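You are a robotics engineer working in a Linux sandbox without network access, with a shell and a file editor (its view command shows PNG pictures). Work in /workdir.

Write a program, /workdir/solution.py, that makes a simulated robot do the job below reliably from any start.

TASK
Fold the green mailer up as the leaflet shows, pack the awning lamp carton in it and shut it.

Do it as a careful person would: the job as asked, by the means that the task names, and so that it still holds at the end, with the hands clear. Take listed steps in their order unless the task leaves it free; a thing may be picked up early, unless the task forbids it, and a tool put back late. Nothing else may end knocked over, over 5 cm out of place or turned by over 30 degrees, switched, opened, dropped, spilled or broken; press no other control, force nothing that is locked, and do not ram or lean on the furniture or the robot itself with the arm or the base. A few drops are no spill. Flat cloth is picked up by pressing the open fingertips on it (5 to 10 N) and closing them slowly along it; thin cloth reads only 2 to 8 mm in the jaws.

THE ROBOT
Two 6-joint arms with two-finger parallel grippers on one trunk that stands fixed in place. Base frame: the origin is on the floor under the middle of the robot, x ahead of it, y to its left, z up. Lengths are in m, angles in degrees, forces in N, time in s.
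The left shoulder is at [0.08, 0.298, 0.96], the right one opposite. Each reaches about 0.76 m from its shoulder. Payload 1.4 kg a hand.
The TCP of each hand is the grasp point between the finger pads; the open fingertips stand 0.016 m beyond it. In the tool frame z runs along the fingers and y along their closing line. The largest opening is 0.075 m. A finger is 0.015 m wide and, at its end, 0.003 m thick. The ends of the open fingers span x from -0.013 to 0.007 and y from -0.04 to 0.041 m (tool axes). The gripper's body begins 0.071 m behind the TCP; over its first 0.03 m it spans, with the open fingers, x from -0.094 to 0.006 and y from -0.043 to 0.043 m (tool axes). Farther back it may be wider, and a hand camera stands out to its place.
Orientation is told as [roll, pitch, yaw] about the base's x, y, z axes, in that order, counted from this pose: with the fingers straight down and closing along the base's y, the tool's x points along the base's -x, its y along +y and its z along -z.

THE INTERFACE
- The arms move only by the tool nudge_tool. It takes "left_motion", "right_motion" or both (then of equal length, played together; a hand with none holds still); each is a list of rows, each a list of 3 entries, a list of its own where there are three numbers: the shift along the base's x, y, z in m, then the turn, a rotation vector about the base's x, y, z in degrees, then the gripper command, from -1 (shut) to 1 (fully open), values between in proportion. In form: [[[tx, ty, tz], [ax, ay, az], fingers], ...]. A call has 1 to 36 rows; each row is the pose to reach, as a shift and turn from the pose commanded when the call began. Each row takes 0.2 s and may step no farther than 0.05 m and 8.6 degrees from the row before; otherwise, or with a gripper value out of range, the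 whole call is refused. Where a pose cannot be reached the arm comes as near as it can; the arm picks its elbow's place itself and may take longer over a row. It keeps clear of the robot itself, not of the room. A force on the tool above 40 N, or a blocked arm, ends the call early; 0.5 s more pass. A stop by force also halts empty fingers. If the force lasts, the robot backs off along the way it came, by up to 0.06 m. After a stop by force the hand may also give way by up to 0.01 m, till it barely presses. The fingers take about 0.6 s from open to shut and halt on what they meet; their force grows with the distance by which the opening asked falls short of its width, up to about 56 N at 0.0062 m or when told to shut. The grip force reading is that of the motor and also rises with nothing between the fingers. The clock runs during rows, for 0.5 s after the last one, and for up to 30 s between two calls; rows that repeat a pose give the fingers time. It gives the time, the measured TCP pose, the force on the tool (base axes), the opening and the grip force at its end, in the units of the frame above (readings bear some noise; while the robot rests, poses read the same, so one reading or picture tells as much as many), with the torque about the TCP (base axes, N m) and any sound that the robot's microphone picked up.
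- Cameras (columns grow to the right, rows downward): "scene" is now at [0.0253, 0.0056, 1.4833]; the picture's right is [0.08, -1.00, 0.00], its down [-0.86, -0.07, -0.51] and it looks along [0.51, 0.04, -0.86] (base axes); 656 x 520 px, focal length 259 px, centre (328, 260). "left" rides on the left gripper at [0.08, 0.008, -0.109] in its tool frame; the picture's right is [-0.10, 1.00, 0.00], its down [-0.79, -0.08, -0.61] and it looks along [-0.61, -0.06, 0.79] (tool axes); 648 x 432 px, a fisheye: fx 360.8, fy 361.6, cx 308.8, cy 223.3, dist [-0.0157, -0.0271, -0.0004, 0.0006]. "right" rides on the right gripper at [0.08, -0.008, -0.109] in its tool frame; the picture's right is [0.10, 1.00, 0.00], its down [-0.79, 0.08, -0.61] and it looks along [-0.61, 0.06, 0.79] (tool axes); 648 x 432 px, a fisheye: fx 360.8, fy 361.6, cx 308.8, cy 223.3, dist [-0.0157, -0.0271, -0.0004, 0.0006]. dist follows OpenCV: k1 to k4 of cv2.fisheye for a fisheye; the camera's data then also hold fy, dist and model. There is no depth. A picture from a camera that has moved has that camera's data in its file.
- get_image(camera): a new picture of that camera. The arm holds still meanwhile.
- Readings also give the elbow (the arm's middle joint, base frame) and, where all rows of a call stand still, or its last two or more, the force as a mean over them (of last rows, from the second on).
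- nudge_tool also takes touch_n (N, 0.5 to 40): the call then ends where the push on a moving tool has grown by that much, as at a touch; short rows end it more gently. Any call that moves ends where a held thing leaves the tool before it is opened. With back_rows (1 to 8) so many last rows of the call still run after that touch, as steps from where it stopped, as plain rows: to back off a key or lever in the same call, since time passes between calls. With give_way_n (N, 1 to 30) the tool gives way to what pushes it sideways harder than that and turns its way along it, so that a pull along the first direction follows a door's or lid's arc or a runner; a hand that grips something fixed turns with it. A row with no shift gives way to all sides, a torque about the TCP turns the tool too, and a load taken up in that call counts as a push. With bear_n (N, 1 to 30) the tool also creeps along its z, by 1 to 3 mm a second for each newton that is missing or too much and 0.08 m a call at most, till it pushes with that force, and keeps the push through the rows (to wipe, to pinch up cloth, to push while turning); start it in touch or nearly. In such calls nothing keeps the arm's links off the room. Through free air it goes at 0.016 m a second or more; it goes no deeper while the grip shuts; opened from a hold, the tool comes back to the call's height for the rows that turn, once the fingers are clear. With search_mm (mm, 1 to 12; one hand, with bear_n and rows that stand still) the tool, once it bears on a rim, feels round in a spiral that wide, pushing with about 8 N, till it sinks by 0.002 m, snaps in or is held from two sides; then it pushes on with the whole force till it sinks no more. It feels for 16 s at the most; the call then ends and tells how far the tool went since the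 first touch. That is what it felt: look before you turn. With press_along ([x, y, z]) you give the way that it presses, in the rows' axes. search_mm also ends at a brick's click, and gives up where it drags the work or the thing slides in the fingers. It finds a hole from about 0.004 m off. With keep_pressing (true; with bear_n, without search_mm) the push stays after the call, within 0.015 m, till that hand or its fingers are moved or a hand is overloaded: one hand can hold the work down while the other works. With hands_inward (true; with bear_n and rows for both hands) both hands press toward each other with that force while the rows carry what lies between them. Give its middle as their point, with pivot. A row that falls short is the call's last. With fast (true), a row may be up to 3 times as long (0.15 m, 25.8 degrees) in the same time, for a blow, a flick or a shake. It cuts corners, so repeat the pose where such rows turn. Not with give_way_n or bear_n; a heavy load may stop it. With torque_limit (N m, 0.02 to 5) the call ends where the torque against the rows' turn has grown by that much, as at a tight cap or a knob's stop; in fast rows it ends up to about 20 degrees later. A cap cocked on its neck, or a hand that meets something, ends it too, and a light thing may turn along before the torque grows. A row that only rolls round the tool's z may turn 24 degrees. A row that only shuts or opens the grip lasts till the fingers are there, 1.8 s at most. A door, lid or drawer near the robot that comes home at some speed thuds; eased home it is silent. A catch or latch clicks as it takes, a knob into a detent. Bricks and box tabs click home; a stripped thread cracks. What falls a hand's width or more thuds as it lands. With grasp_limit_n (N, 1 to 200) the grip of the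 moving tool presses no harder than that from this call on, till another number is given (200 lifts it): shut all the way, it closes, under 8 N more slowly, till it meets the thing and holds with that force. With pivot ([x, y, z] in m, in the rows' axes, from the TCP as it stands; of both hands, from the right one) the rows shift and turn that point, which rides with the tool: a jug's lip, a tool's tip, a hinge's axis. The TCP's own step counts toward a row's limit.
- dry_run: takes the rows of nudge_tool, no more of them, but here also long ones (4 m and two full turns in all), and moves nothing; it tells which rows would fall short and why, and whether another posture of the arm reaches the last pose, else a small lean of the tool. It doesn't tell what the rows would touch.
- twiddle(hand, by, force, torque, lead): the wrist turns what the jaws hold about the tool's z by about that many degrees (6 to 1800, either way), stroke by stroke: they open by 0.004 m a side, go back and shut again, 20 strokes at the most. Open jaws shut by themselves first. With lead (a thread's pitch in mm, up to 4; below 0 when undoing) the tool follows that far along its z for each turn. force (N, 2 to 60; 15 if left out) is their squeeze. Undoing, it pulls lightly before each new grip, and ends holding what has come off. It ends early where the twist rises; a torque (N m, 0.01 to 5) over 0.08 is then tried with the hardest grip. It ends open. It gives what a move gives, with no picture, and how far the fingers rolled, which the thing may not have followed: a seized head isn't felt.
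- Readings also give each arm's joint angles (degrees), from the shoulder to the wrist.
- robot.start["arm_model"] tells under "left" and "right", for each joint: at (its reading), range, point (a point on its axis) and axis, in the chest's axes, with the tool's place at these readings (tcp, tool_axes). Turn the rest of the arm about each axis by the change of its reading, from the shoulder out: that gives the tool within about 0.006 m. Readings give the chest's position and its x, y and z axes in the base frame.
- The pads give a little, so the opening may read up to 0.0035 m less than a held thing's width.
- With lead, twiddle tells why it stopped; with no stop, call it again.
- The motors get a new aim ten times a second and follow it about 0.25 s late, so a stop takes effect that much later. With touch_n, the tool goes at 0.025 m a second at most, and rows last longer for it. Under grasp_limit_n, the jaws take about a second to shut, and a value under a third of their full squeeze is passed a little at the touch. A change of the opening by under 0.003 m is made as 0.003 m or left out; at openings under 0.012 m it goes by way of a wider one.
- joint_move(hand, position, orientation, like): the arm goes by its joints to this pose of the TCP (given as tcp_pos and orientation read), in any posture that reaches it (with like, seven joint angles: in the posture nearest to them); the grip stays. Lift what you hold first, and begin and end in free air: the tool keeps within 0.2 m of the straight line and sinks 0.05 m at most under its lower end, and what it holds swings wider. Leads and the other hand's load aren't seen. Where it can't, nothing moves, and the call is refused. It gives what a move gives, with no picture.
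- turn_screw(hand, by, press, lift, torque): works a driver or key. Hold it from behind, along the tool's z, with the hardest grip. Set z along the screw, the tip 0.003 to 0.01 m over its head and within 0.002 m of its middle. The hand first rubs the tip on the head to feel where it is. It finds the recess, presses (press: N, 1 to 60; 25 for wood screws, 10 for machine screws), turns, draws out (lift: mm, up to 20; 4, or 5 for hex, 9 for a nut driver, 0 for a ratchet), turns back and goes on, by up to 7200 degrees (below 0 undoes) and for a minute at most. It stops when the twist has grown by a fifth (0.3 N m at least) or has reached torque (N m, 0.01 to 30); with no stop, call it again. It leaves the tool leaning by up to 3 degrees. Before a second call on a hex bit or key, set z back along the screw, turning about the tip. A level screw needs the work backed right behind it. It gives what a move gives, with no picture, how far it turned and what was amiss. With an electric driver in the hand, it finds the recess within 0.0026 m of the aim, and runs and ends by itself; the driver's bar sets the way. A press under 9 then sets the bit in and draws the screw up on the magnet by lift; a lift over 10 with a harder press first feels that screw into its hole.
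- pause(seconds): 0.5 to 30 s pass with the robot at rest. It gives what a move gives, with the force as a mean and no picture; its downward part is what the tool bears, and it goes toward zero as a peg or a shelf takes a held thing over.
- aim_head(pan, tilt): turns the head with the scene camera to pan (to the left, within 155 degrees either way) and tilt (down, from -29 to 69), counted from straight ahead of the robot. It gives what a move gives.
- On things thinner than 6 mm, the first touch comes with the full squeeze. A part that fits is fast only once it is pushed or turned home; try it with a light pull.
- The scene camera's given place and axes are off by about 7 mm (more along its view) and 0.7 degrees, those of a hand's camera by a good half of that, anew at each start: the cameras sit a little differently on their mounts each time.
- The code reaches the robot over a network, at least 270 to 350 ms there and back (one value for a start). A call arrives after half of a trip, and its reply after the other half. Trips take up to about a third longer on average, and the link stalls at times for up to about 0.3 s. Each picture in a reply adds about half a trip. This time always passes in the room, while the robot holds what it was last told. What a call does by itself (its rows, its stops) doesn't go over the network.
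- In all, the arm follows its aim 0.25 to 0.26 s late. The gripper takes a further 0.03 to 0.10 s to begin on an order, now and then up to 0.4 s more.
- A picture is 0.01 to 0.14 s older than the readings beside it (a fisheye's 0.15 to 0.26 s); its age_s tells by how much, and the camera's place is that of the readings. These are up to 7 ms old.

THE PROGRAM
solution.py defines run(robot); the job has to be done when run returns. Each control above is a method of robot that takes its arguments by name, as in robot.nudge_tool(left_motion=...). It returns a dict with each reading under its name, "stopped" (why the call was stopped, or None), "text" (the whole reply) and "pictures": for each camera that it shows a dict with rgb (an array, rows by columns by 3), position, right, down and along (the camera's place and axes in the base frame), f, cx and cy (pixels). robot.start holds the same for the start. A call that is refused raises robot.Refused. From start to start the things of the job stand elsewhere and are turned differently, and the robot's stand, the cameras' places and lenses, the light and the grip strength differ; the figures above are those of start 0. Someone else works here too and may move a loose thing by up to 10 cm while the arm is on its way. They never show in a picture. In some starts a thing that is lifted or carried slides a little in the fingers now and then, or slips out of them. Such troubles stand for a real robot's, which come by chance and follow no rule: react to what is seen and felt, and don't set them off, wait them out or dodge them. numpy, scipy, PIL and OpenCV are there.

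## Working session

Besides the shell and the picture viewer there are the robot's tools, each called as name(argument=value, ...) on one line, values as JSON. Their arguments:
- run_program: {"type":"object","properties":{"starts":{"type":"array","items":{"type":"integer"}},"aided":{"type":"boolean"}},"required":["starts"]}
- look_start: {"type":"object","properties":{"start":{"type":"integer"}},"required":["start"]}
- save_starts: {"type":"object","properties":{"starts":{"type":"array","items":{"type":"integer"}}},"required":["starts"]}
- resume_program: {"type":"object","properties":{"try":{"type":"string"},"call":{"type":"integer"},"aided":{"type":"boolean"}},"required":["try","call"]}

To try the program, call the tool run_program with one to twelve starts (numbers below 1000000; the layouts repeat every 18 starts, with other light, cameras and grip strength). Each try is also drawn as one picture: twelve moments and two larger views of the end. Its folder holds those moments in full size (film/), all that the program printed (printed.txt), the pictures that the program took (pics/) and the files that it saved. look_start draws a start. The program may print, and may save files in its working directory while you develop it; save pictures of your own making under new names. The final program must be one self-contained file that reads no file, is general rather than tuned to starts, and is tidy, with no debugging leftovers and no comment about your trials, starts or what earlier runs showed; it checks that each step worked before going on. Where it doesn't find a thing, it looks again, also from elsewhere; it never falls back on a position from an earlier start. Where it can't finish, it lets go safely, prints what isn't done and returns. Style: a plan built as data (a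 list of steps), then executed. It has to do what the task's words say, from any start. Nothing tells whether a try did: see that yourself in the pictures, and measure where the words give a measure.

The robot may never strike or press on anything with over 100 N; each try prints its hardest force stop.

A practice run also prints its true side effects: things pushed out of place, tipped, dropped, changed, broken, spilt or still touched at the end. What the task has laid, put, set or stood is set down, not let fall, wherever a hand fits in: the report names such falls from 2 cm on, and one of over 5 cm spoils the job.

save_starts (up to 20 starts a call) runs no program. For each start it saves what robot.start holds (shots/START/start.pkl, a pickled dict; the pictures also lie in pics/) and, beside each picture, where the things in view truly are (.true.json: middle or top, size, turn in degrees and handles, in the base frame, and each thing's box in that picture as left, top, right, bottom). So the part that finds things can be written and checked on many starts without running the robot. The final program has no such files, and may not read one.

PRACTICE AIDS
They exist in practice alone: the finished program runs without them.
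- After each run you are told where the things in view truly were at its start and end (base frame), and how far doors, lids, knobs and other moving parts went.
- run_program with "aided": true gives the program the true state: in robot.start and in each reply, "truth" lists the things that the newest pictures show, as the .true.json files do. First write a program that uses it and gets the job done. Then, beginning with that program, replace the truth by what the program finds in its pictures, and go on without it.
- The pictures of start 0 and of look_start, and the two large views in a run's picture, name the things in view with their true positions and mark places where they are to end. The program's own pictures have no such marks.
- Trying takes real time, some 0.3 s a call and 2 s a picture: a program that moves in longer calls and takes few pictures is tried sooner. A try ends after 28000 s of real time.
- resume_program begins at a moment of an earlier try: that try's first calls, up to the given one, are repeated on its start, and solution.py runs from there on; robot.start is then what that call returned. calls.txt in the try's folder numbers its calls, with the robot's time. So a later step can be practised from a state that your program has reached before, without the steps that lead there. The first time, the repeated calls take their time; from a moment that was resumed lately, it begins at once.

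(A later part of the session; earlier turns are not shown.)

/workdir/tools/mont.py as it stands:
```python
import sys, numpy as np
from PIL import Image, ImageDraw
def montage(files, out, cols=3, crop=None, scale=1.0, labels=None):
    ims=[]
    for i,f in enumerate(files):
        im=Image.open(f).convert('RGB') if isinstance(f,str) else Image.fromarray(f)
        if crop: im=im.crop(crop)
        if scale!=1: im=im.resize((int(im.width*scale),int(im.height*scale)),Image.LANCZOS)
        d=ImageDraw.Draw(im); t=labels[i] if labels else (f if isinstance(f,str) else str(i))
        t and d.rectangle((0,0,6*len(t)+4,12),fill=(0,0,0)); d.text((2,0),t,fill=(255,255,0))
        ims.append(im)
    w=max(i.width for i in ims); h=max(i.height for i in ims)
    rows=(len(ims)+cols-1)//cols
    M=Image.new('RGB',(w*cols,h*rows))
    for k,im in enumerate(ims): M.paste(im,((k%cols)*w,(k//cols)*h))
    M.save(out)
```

View /workdir/out/m.png

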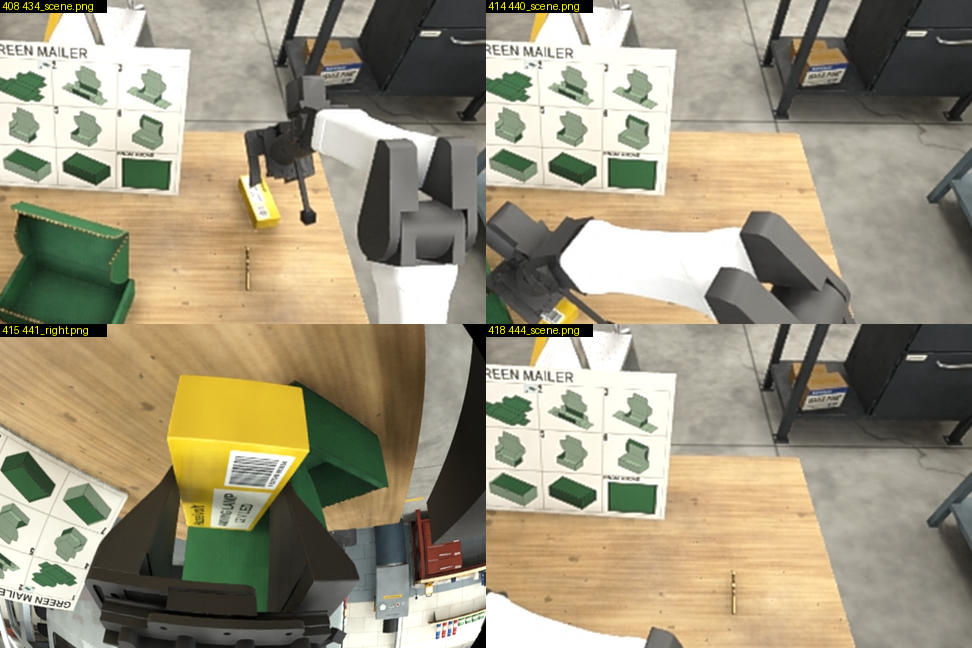

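```bash
cd /workdir; echo "-- 154"; awk '/STAGE 7/,/STAGE 9/' runs/044_start154/log.txt | grep -v "stage " | cut -c1-170 | sed -n 1,34p; for s in 144 145 146 149 150 151 155 156 157 158 160; do echo "$s $(awk '/STAGE 8/,/STAGE 10/' runs/044_start$s/log.txt | grep -E "over|half|squeezed|hard|seat|click" | sed -E 's/ [lr]\[[^]]*\]w[0-9]+//g; s/@[-0-9,]+//; s/\[[0-9]+\] [0-9]+s//; s/[LR][FB]E=[0-9]+//g; s/[LR]O=[0-9]+//; s/TEXT [0-9]+ heard://' | tr -s ' \n' ' ' | cut -c1-260)"; done
```

```text
-- 154
STAGE 7 fold the near front ear in
== hold_front r [251] 506s @418,213,-84  
    look 253 r [302,192] box[1,1]+1 carton[-1,-1]-2  
  pinched [257] 517s @420,214,-84 r[50,-74,43]w3 
  holds [258] 518s @420,214,-84 r[50,-74,41]w3 
    look 258 r [278,159] box[1,0]+0 carton[0,-1]-1  
== fold_front_ear l [260] 518s @420,214,-84  
    look 262 l [239,310] box[2,0]+0 carton[3,-5]-0  
  started [265] 529s @420,214,-84 l[-152,-91,26]w0 r[50,-73,42]w3 LFE=12
    look 270 l [263,190] box[1,0]+1 carton[2,-5]-0  
== fold_outer_wall l [272] 540s @422,212,-85  LFE=91
    look 273 l [274,264] box[1,0]+1 carton[2,-6]-0  
  started [276] 551s @422,212,-85 l[-217,-12,37]w0 r[49,-73,42]w3 LO=8 LT=6 LI=24
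    look 279 l [258,139,261,140] box[0,0]+0 carton[4,-8]-0  
STAGE 8 roll the far side wall in
== stand_back l [281] 559s @422,212,-85  LBE=88 LO=46 LFE=91
    look 282 l [251,111,234,113] box[1,0]+0 carton[4,-8]-0  
  pinched [286] 569s @422,212,-85 l[-103,75,51]w2 r[49,-73,42]w3 
  stands [90 88 40] [287] 577s @422,212,-85 l[-103,31,37]w2 r[49,-73,42]w3 back=90
== set_front r [287] 577s @422,212,-85  
  upright 9.1 7.2 [288] 578s @422,212,-85 l[-103,31,37]w2 r[50,-66,42]w3 front=88
  let go [289] 580s @422,212,-85 l[-103,31,37]w2 r[64,-63,120]w29 
== lock_wall r [289] 580s @422,212,-85  
    look 290 r [375,163,373,163,373,163] box[0,0]-0 carton[3,-3]-2  
  back set 90.7 88.2 [293] 591s @423,213,-86 l[-103,32,40]w2 r[242,-4,90]w75 
    look 293 r [391,155] box[1,0]+1 carton[-1,-2]-2  
  over [296] 598s @421,218,-87 l[-102,32,39]w2 r[86,-1,79]w52 back=88 RO=90 RT=28 RI=42
  half [297] 601s @421,218,-87 l[-102,32,39]w2 r[90,-1,43]w36 RT=48 RI=91
  squeezed [299] 620s @421,218,-87 l[-102,32,40]w2 r[104,-5,17]w9 RT=57 RI=123
  seat 0 [300] 623s @422,218,-86 l[-102,33,40]w2 r[104,-7,17]w9 RT=60 RI=120
  seat 1 [301] 627s @421,218,-87 l[-102,32,40]w2 r[104,-4,16]w9 
  seat 2 [303] 632s @422,218,-86 l[-102,33,40]w2 r[104,-6,15]w9 
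  seat 3 [304] 635s @422,218,-86 l[-101,33,40]w2 r[105,-7,14]w9 
  seat 4 [306] 640s @422,219,-86 l[-102,33,40]w2 r[104,-8,13]w9 
144  over RT=30 RI=41 half RT=93 RI=45 squeezed RI=68 hard RT=71 RI=109 seat 0 RT=77 RI=103 click, click seat 1 RT=80 RI=100 over LT=52 LI=32 half LT=100 LI=43 squeezed LI=62 hard LT=85 LI=80 hard LT=76 LI=94 hard LT=71 back=87 LI=109 click, click seat 0 LT=80 LI=
145  over LI=36 LT=36 half LT=99 squeezed LI=63 hard LI=107 LT=73 click, click seat 0 LI=100 LT=80 over RI=30 RT=59 half RI=45 RT=99 squeezed RI=62 hard RI=88 RT=80 hard RI=107 RT=74 back=87 click, click seat 0 RI=101 RT=80 
146  over RT=39 RI=39 half RT=99 squeezed RI=63 hard RT=72 RI=108 click, click seat 0 RT=80 RI=100 over LT=55 LI=32 half LT=99 LI=46 squeezed LI=65 hard LT=72 LI=108 click, click seat 0 LT=80 LI=100 
149  over RI=34 RT=35 half RT=99 squeezed RI=62 hard RI=107 RT=73 click, click seat 0 RI=100 RT=81 over LT=40 LI=46 half LT=95 squeezed LI=66 hard LT=76 LI=93 hard LT=70 LI=110 seat 0 LT=73 LI=107 seat 1 LT=77 LI=104 click, click seat 2 LT=80 LI=100 
150  over RT=41 RI=32 half RT=99 RI=35 squeezed RI=62 hard RT=68 RI=112 click, click seat 0 RT=80 RI=100 over LT=53 LI=33 half LT=99 LI=39 squeezed LI=64 hard LT=72 LI=108 click, click seat 0 LT=80 LI=100 
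151  over RT=34 RI=36 half RT=99 squeezed RI=63 hard RT=72 RI=108 click, click seat 0 RT=80 RI=100 over LT=52 LI=32 half LT=100 LI=43 squeezed LI=62 hard LT=81 LI=86 hard LT=71 LI=109 click, click seat 0 LT=80 LI=101 
155  over RT=38 RI=35 half RT=99 RI=38 squeezed RI=62 hard RT=70 RI=110 click, click seat 0 RT=80 RI=100 over LT=42 LI=49 half LT=96 squeezed LI=65 hard LT=73 LI=108 click, click seat 0 LT=80 LI=101 
156  over RT=29 RI=40 half RT=86 RI=51 squeezed RT=91 RI=71 hard RT=70 RI=110 seat 0 RT=78 RI=102 click, click seat 1 over LT=54 LI=30 half LT=99 LI=42 squeezed LI=64 hard LT=72 LI=109 click, click seat 0 LT=80 LI=100 
157  over RI=36 RT=38 half RT=98 squeezed back=88 RI=64 hard RI=92 RT=77 hard RI=109 RT=71 seat 0 seat 1 RI=105 RT=75 seat 2 click, click seat 3 RI=100 RT=80 over LT=48 LI=38 half LT=99 LI=42 squeezed LI=62 hard LT=83 LI=83 hard LT=70 LI=110 click, click seat 0 LT
158  over RI=36 RT=35 half RT=99 squeezed RI=63 hard RI=110 RT=71 click, click seat 0 RI=100 RT=81 over LT=41 LI=47 half LT=97 squeezed LI=67 hard LT=75 LI=95 hard LT=69 LI=111 seat 0 seat 1 LT=72 LI=108 seat 2 LT=79 LI=101 click, click seat 3 
160  over RI=33 RT=40 half RT=99 squeezed back=87 RI=61 hard RI=87 RT=80 hard RI=109 RT=71 click, click seat 0 RI=100 RT=80 over LT=51 LI=35 half LT=99 LI=43 squeezed LI=63 hard LT=80 LI=87 hard LT=72 LI=108 click, click seat 0 LT=80 LI=100 
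```

```bash
cd /workdir; wc -l src/*.py exp/dev.py
```

```text
   183 src/belief.py
    38 src/body.py
    43 src/cam.py
   121 src/carton.py
   378 src/folds.py
   207 src/hands.py
     1 src/head.py
    90 src/job.py
   134 src/kin.py
   146 src/lid.py
   136 src/model.py
   204 src/motion.py
    48 src/mount.py
   204 src/plan.py
   150 src/route.py
   173 src/sight.py
    36 src/table.py
   107 exp/dev.py
  2399 total
```

```bash
cd /workdir; cat src/motion.py src/route.py
```

```text
OPEN, TIP = 0.075, 0.0155
FAST, STEADY, GENTLE = 0.047, 0.015, 0.004
JOINT_FRICTION = np.radians([0.4, 0.88, 0.95, 1.05, 0.95, 1.0])
JOINT_STIFFNESS = vec(75, 75, 75, 13, 13, 10)


class Way:
    """A point on a hand's way: the tool's pose, the opening, the force and moment with which the fingertips push,
    and the longest row by which it is approached."""

    def __init__(self, T, opening, push=(0, 0, 0), twist=(0, 0, 0), pace=FAST):
        self.T, self.opening, self.push, self.twist, self.pace = T, opening, vec(*push), vec(*twist), pace

    def carried(self, M):
        return self.but(T=M @ self.T, push=M[:3, :3] @ self.push, twist=M[:3, :3] @ self.twist)

    def but(self, shift=(0, 0, 0), **changes):
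        return Way(**{**vars(self), "T": pose(p=shift) @ self.T, **changes})

    def toward(self, other, t):
        opening = other.opening and (1 - t) * self.opening + t * other.opening
        return Way(blend(self.T, other.T, t), opening, (1 - t) * self.push + t * other.push, (1 - t) * self.twist + t * other.twist)


def way(tip, R, opening, finger=None, **more):
    """The fingertips' middle at `tip`, or the inner edge of the end of the finger that lies toward `finger`."""
    across = 0 if finger is None else np.sign(R[:, 1] @ finger) * opening / 2
    return Way(pose(R, tip - R @ vec(0, across, TIP)), opening, **more)


def leaning(toward, degrees, camera):
    """Tool axes with the wrist leaning from the vertical toward a level direction."""
    a = np.radians(degrees)
    return aim(-np.sin(a) * unit(toward) - np.cos(a) * UP, camera)


def about(point, axis, degrees):
    R = turn(unit(axis) * np.radians(degrees))
    return pose(R, point - R @ point)


def steps(a, b, size):
    return np.linspace(a, b, int(np.ceil(abs(b - a) / size)) + 1)[1:]


def along(w, distance):
    return w.but(shift=distance * w.T[:3, 2])


def slack(w):
    return w.but(push=(0, 0, 0), twist=(0, 0, 0))


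def parts(pairs, length, degrees):
    """Into how many parts the moves between pairs of poses must be cut to be that short."""
    return max(int(max(d / length, np.degrees(a) / degrees)) + 1 for d, a in (gap(A, B) for A, B in pairs))


# A commanded pose and opening, and by how much the joints are commanded beyond where they are wanted.
Row = namedtuple("Row", "T opening bias")


class Arm:
    """One arm: what it was told, what it reads, and how its true joint angles differ from those."""

    def __init__(self, side, reply):
        self.side, self.out = side, MIRROR[side] * RIGHT
        self.offset, self.holding, self.load = np.zeros(6), None, None
        self.note(reply)
        self.asked = self.opening
        self.restart()

    def note(self, reply):
        self.reading, self.opening = read_pose(reply, self.side), reply[self.side + "_opening"]
        self.joints = solve(self.side, self.reading)[0]

    def restart(self):
        """After a stop the commanded pose is the measured one."""
        self.command, self.want, self.aim, self.adrift = self.reading, self.joints, self.joints, False
        self.lead, self.push, self.twist = np.zeros(6), np.zeros(3), np.zeros(3)

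    def catch_up(self, bias):
        """Infers from the readings what the arm is commanded to."""
        self.want, self.push, self.twist, self.aim = self.joints, np.zeros(3), np.zeros(3), self.joints + bias
        self.command = forward(self.side, self.aim)

    def measured(self):
        return forward(self.side, self.joints + self.offset)

    def wanted(self):
        return Way(forward(self.side, self.want + self.offset), self.asked, self.push, self.twist)

    def keep_holding(self):
        self.holding = self.want, self.push, self.twist

    def row_for(self, goal):
        """What to command so that the soft joints, against their friction, bring the tool to the goal."""
        q = np.clip(solve(self.side, goal.T)[0] - self.offset, JOINT_LOW, JOINT_HIGH)
        self.lead = np.clip(self.lead + (q - self.want) / np.radians(0.25), -1, 1)
        self.want, self.asked, self.push, self.twist = q, goal.opening, goal.push, goal.twist
        self.aim = np.clip(q + JOINT_FRICTION * self.lead + self.strain(q, goal), JOINT_LOW, JOINT_HIGH)
        return Row(forward(self.side, self.aim), goal.opening, self.aim - q)

    def strain(self, q, goal):
        """How far the joints yield under the push of a way."""
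        wrench = np.r_[goal.push, goal.twist + np.cross(TIP * goal.T[:3, 2], goal.push)]
        return jacobian(self.side, q).T @ wrench / JOINT_STIFFNESS if wrench.any() else 0.0


class Rig:
    """The robot's two arms, and the clicks that it has heard."""

    def __init__(self, robot):
        self.robot, self.reply, self.clicks = robot, robot.start, 0
        self.arms = {side: Arm(side, robot.start) for side in SIDES}

    def note(self, reply):
        self.clicks += str(reply.get("heard")).count("click")
        if "left_opening" in reply:
            self.reply = reply
            for arm in self.arms.values():
                arm.note(reply)
        return reply

    def other(self, arm):
        return self.arms["left" if arm.side == "right" else "right"]

    def pause(self, seconds):
        self.note(self.robot.pause(seconds=seconds))

    def renew_holds(self, busy):
        """A hand that holds the work down loses its push when either arm is stopped."""
        for arm in self.arms.values():
            if arm not in busy and arm.holding and not arm.push.any():
                want, push, twist = arm.holding
                T = forward(arm.side, want + arm.offset)
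                self.send(self.in_reach([{arm: arm.row_for(Way(T, arm.asked, t * push, t * twist))} for t in (0.3, 0.6, 0.85, 1)]))

    def move(self, ways, grip=None):
        """Takes each arm through its list of ways, given in the base frame; tells whether it got through."""
        self.renew_holds(ways)
        paths, rows = [[arm.wanted(), *path] for arm, path in ways.items()], []
        for k in range(len(paths[0]) - 1):
            n = parts([(path[k].T, path[k + 1].T) for path in paths], min(path[k + 1].pace for path in paths), 8)
            rows += [{arm: arm.row_for(path[k].toward(path[k + 1], (i + 1) / n)) for arm, path in zip(ways, paths)} for i in range(n)]
        for _ in range(len(rows) // 30 + 5):
            rows = self.in_reach(rows)
            self.send(rows[:36], grip)
            rows = self.still_to_do(rows)
            if not rows:
                return rows is not None
        for arm in ways:
            arm.catch_up(arm.lead * JOINT_FRICTION)
        return False

    @staticmethod
    def in_reach(rows):
        """The rows with others put between them where they lie too far apart."""
        fine, last = [], {arm: arm.command for arm in rows[0]}
        for row in rows:
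            n = parts([(last[arm], r.T) for arm, r in row.items()], 0.049, 8.4)
            fine += [{arm: r._replace(T=blend(last[arm], r.T, (i + 1) / n)) for arm, r in row.items()} for i in range(n)]
            last = {arm: r.T for arm, r in row.items()}
        return fine

    def send(self, rows, grip=None):
        motions = {"grasp_limit_n": grip} if grip else {}
        for arm in rows[0]:
            C, arm.command = arm.command, rows[-1][arm].T
            motions[arm.side + "_motion"] = [
                [(T[:3, 3] - C[:3, 3]).tolist(), np.degrees(rotvec(T[:3, :3] @ C[:3, :3].T)).tolist(),
                 float(np.clip(2 * opening / OPEN - 1, -1, 1))] for T, opening, _ in (row[arm] for row in rows)]
        if self.note(self.robot.nudge_tool(**motions))["stopped"]:
            for arm in self.arms.values():
                arm.command = arm.reading
                if arm not in rows[0]:
                    arm.restart()

    def still_to_do(self, rows):
        """The rows that are left after a call, or None where it has ended too badly to go on.
        It is harmless if card slips from jaws that are not meant to grip it, or if a row falls a little short."""
        stopped, text = self.reply["stopped"], self.reply["text"]
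        slipped = re.search(r"row (\d+) \((\w+) hand\): the held thing left", stopped or "")
        short = re.search(r"(\w+) hand out of reach.*?row (\d+).*short by ([\d.]+) m and ([\d.]+) deg", text)
        if slipped and self.arms[slipped[2]] in rows[0] and rows[int(slipped[1]) - 1][self.arms[slipped[2]]].opening > 0.004:
            self.renew_holds(rows[0])
            return rows[int(slipped[1]) - 1:]
        if stopped:
            for arm in rows[0]:
                arm.restart()
            return None
        if not short:
            return rows[36:]
        row = rows[int(short[2]) - 1]
        for arm, r in row.items():
            arm.adrift |= arm.side == short[1]
            arm.command = forward(arm.side, arm.joints + r.bias) if arm.side == short[1] else r.T
        if float(short[3]) < 0.012 and float(short[4]) < 7:
            return rows[int(short[2]):]
        for arm, r in row.items():
            arm.catch_up(r.bias)
        return None


def postures_of(job, arm, w):
    """The joint angles that an arm truly has at a way, and those that it is told."""
    q = solve(arm.side, job.box @ w.T)[0]
    return q, q - arm.offset + arm.strain(q, w.carried(job.box))


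def room(job, arm, w, placed=None, whole=False, partner=None):
    """How much room an arm has at a way: to its joints' limits, the robot's body, the other arm and the things."""
    other, turning = job.other(arm), solve(arm.side, job.box @ w.T)[1]
    q, told = postures_of(job, arm, w)
    centres, as_told = balls(arm.side, q, w.opening), balls(arm.side, told, w.opening)
    theirs = postures_of(job, other, partner) if partner else (other.joints + other.offset, other.aim)
    radius = BALL_RADIUS - (0 if whole else WORKING)
    found = [0.15 * min(turning, (told - JOINT_LOW).min(), (JOINT_HIGH - told).min(), 1.35 - abs(q[4])),
             0.05 * (min(q[2], told[2]) + np.pi / 2 - FOREARM_BEND - 0.25),
             body_clearance(arm.side, as_told), (centres[:, 2] - radius - TABLE).min(),
             *[arm_clearance(a, balls(other.side, b, (partner or other).opening)) for a, b in zip((centres, as_told), theirs)]]
    if job.table:
        found.append((job.table.from_leaflet(centres) - BALL_RADIUS).min())
    if job.belief.carton_on_table:
        found.append((box_clearance(job.carton, CARTON_SIZE, centres) - radius).min() + 0.008)
    if placed:
        found.append((MAILER.clearance(placed, apply(inverse(job.box), centres)) - radius).min())
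    if placed and arm.load is not None:
        found.append(min(MAILER.clearance(placed, apply(w.T, arm.load)).min(), apply(w.T, arm.load)[:, 2].min()))
    return min(found)


def best_of(options, rooms_of, need=0.012):
    """The first option that leaves room enough everywhere, else the one that leaves most."""
    best, most = None, -np.inf
    for option in options:
        least = np.inf
        for free in rooms_of(option):
            least = min(least, free)
            if least <= most:
                break
        if least > most:
            best, most = option, least
        if most >= need:
            break
    if most < 0.003: trace('option', len(options), round(most, 3))
    return best


def first_with_room(job, arm, options, make, need=0.012):
    """`make` gives an option's ways, each with the crease angles that have changed by then."""
    return best_of(options, lambda o: (room(job, arm, w, fold({**job.angle, **angles})) for w, angles in make(o)), need)


def by_joints(job, arm, a, b):
    """Ways from one way to another with the tool's place going straight and the wrist's joints turning evenly."""
    qa, qb = (solve(arm.side, job.box @ w.T)[0] for w in (a, b))
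    count = int(max(gap(a.T, b.T)[0] / 0.045, np.abs(qb - qa).max() / 0.135)) + 1
    return [Way(pose(job.box[:3, :3].T @ forward(arm.side, qa + t * (qb - qa))[:3, :3], a.toward(b, t).T[:3, 3]),
                a.toward(b, t).opening) for t in np.arange(1, count + 1) / count]


def travel(job, arm, goal):
    """Takes the hand through free air, by the shortest of some detours that keeps it clear of everything."""
    if arm.holding:
        let_go(job, arm)
    if goal.opening < arm.opening - 0.01 and arm.load is None:
        job.go(arm, slack(job.now(arm)).but(opening=goal.opening), grip=200)
    here, placed = slack(job.now(arm)), fold(job.angle)

    def lifted(w, height, shift):
        return w.but(shift=UP * max(0, height - w.T[2, 3]) + shift)

    shifts = [vec(0, 0, 0), -0.05 * AWAY, 0.07 * arm.out - 0.03 * AWAY, 0.04 * AWAY]
    routes = [[here, lifted(here, h, a), lifted(goal, h, b), goal] for h in (0.08, 0.12, 0.16, 0.2, 0.25) for a in shifts for b in shifts]
    routes.sort(key=lambda r: sum(gap(a.T, b.T)[0] for a, b in zip(r, r[1:])))
    direct = by_joints(job, arm, here, goal)
    for offset in sorted(np.random.default_rng(0).normal(0, 0.09, (120, 3)), key=np.linalg.norm):
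        between = lifted(direct[len(direct) // 2], 0.1, vec(*offset[:2], abs(offset[2])))
        routes.append([here, lifted(here, 0.08, 0), between, lifted(goal, 0.08, 0), goal])
    ends = [(w.T, room(job, arm, w, placed, True)) for w in (here, goal)]
    best, most = None, -np.inf
    for route in routes:
        path, spare = [w for a, b in zip(route, route[1:]) for w in by_joints(job, arm, a, b)], 0.0
        for w in path:
            need = min(np.interp(gap(w.T, T)[0], (0, 0.04, 0.15), (min(free, 0.027) - 0.002, np.clip(free + 0.004, 0.006, 0.025), 0.025)) for T, free in ends)
            spare = min(spare, room(job, arm, w, placed, True) - need)
            if spare <= most:
                break
        if spare > most:
            best, most = path, spare
        if most > -0.001:
            break
    if most < -0.003: trace('travel spare', round(most, 3), [round(f, 3) for _, f in ends])
    job.go(arm, *best)
    astray = np.abs(arm.joints - arm.want).max() > np.radians(7)
    if astray or arm.adrift:
        arm.catch_up(arm.lead * JOINT_FRICTION)
        arm.adrift = False
    if astray:
        trace('astray')
        job.go(arm, *by_joints(job, arm, job.now(arm), goal))


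def arrive(job, arm, goal, *creases):
    """Travels to where a piece of work begins, and looks at it from there, above all at some creases."""
    travel(job, arm, goal)
    job.belief.question(creases)
    expect(job.look(arm), "something has been moved")


def park(job, arm):
    R = leaning(vec(-1, 0, 0), 0, vec(-1, 0, 0))
    travel(job, arm, way(vec(0.23, -0.52 * MIRROR[arm.side], 0.94), R, OPEN).carried(inverse(job.box)))


def let_go(job, arm):
    """Lifts a hand that has pressed the mailer down."""
    arm.holding, here = None, job.now(arm)
    free = slack(here)
    tops = [free.but(shift=h * UP + d * (arm.out - AWAY)) for h in (0.12, 0.09, 0.06) for d in (0, 0.02)]
    job.go(arm, here.but(push=0.5 * here.push), free, free.but(shift=0.03 * UP), first_with_room(job, arm, tops, lambda w: [(w, {})]))


def unpinch(job, arm):
    arm.holding, held = None, job.now(arm)
    here = slack(held).but(T=job.measured(arm))
    loose = here.but(opening=0.03)
    job.go(arm, held.toward(here, 0.5), here.but(push=-UP), loose, loose, along(loose, -0.06).but(shift=0.02 * UP), grip=200)
    trace('let go')


def stand_by(job, arm):
    """Takes a hand aside, out of the other's way."""
    places = [way(u * arm.out + v * AWAY + 0.15 * UP, leaning(arm.out - AWAY, lean, k * arm.out - AWAY), OPEN)
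              for u in (0.24, 0.32) for lean, k in ((25, 0.3), (10, 0.3), (25, 1.5)) for v in (-0.04, 0, 0.04, 0.08, 0.14, -0.1)]
    travel(job, arm, first_with_room(job, arm, places, lambda w: [(w, {})], 0.025))


def withdraw(job, arm):
    """Lets go of whatever a hand may have, and draws it back along its fingers."""
    arm.holding = None
    here = slack(job.now(arm)).but(T=job.measured(arm))
    loose = here.but(opening=min(OPEN, arm.opening + 0.016))
    backs = [along(loose, -d).but(shift=h * UP) for d, h in ((0.05, 0.02), (0.03, 0.04), (0.01, 0.05), (0, 0))]
    job.tries(arm, here, loose, loose, first_with_room(job, arm, backs, lambda w: [(w, {})], 0.004), step=0.015, grip=200)


def give(job, arm, w, direction):
    """How far the soft joints let the tool yield for each newton from a direction."""
    J = jacobian(arm.side, solve(arm.side, job.box @ w.T)[0])[:3]
    return np.linalg.norm((J / JOINT_STIFFNESS) @ J.T @ job.box[:3, :3] @ direction)
```

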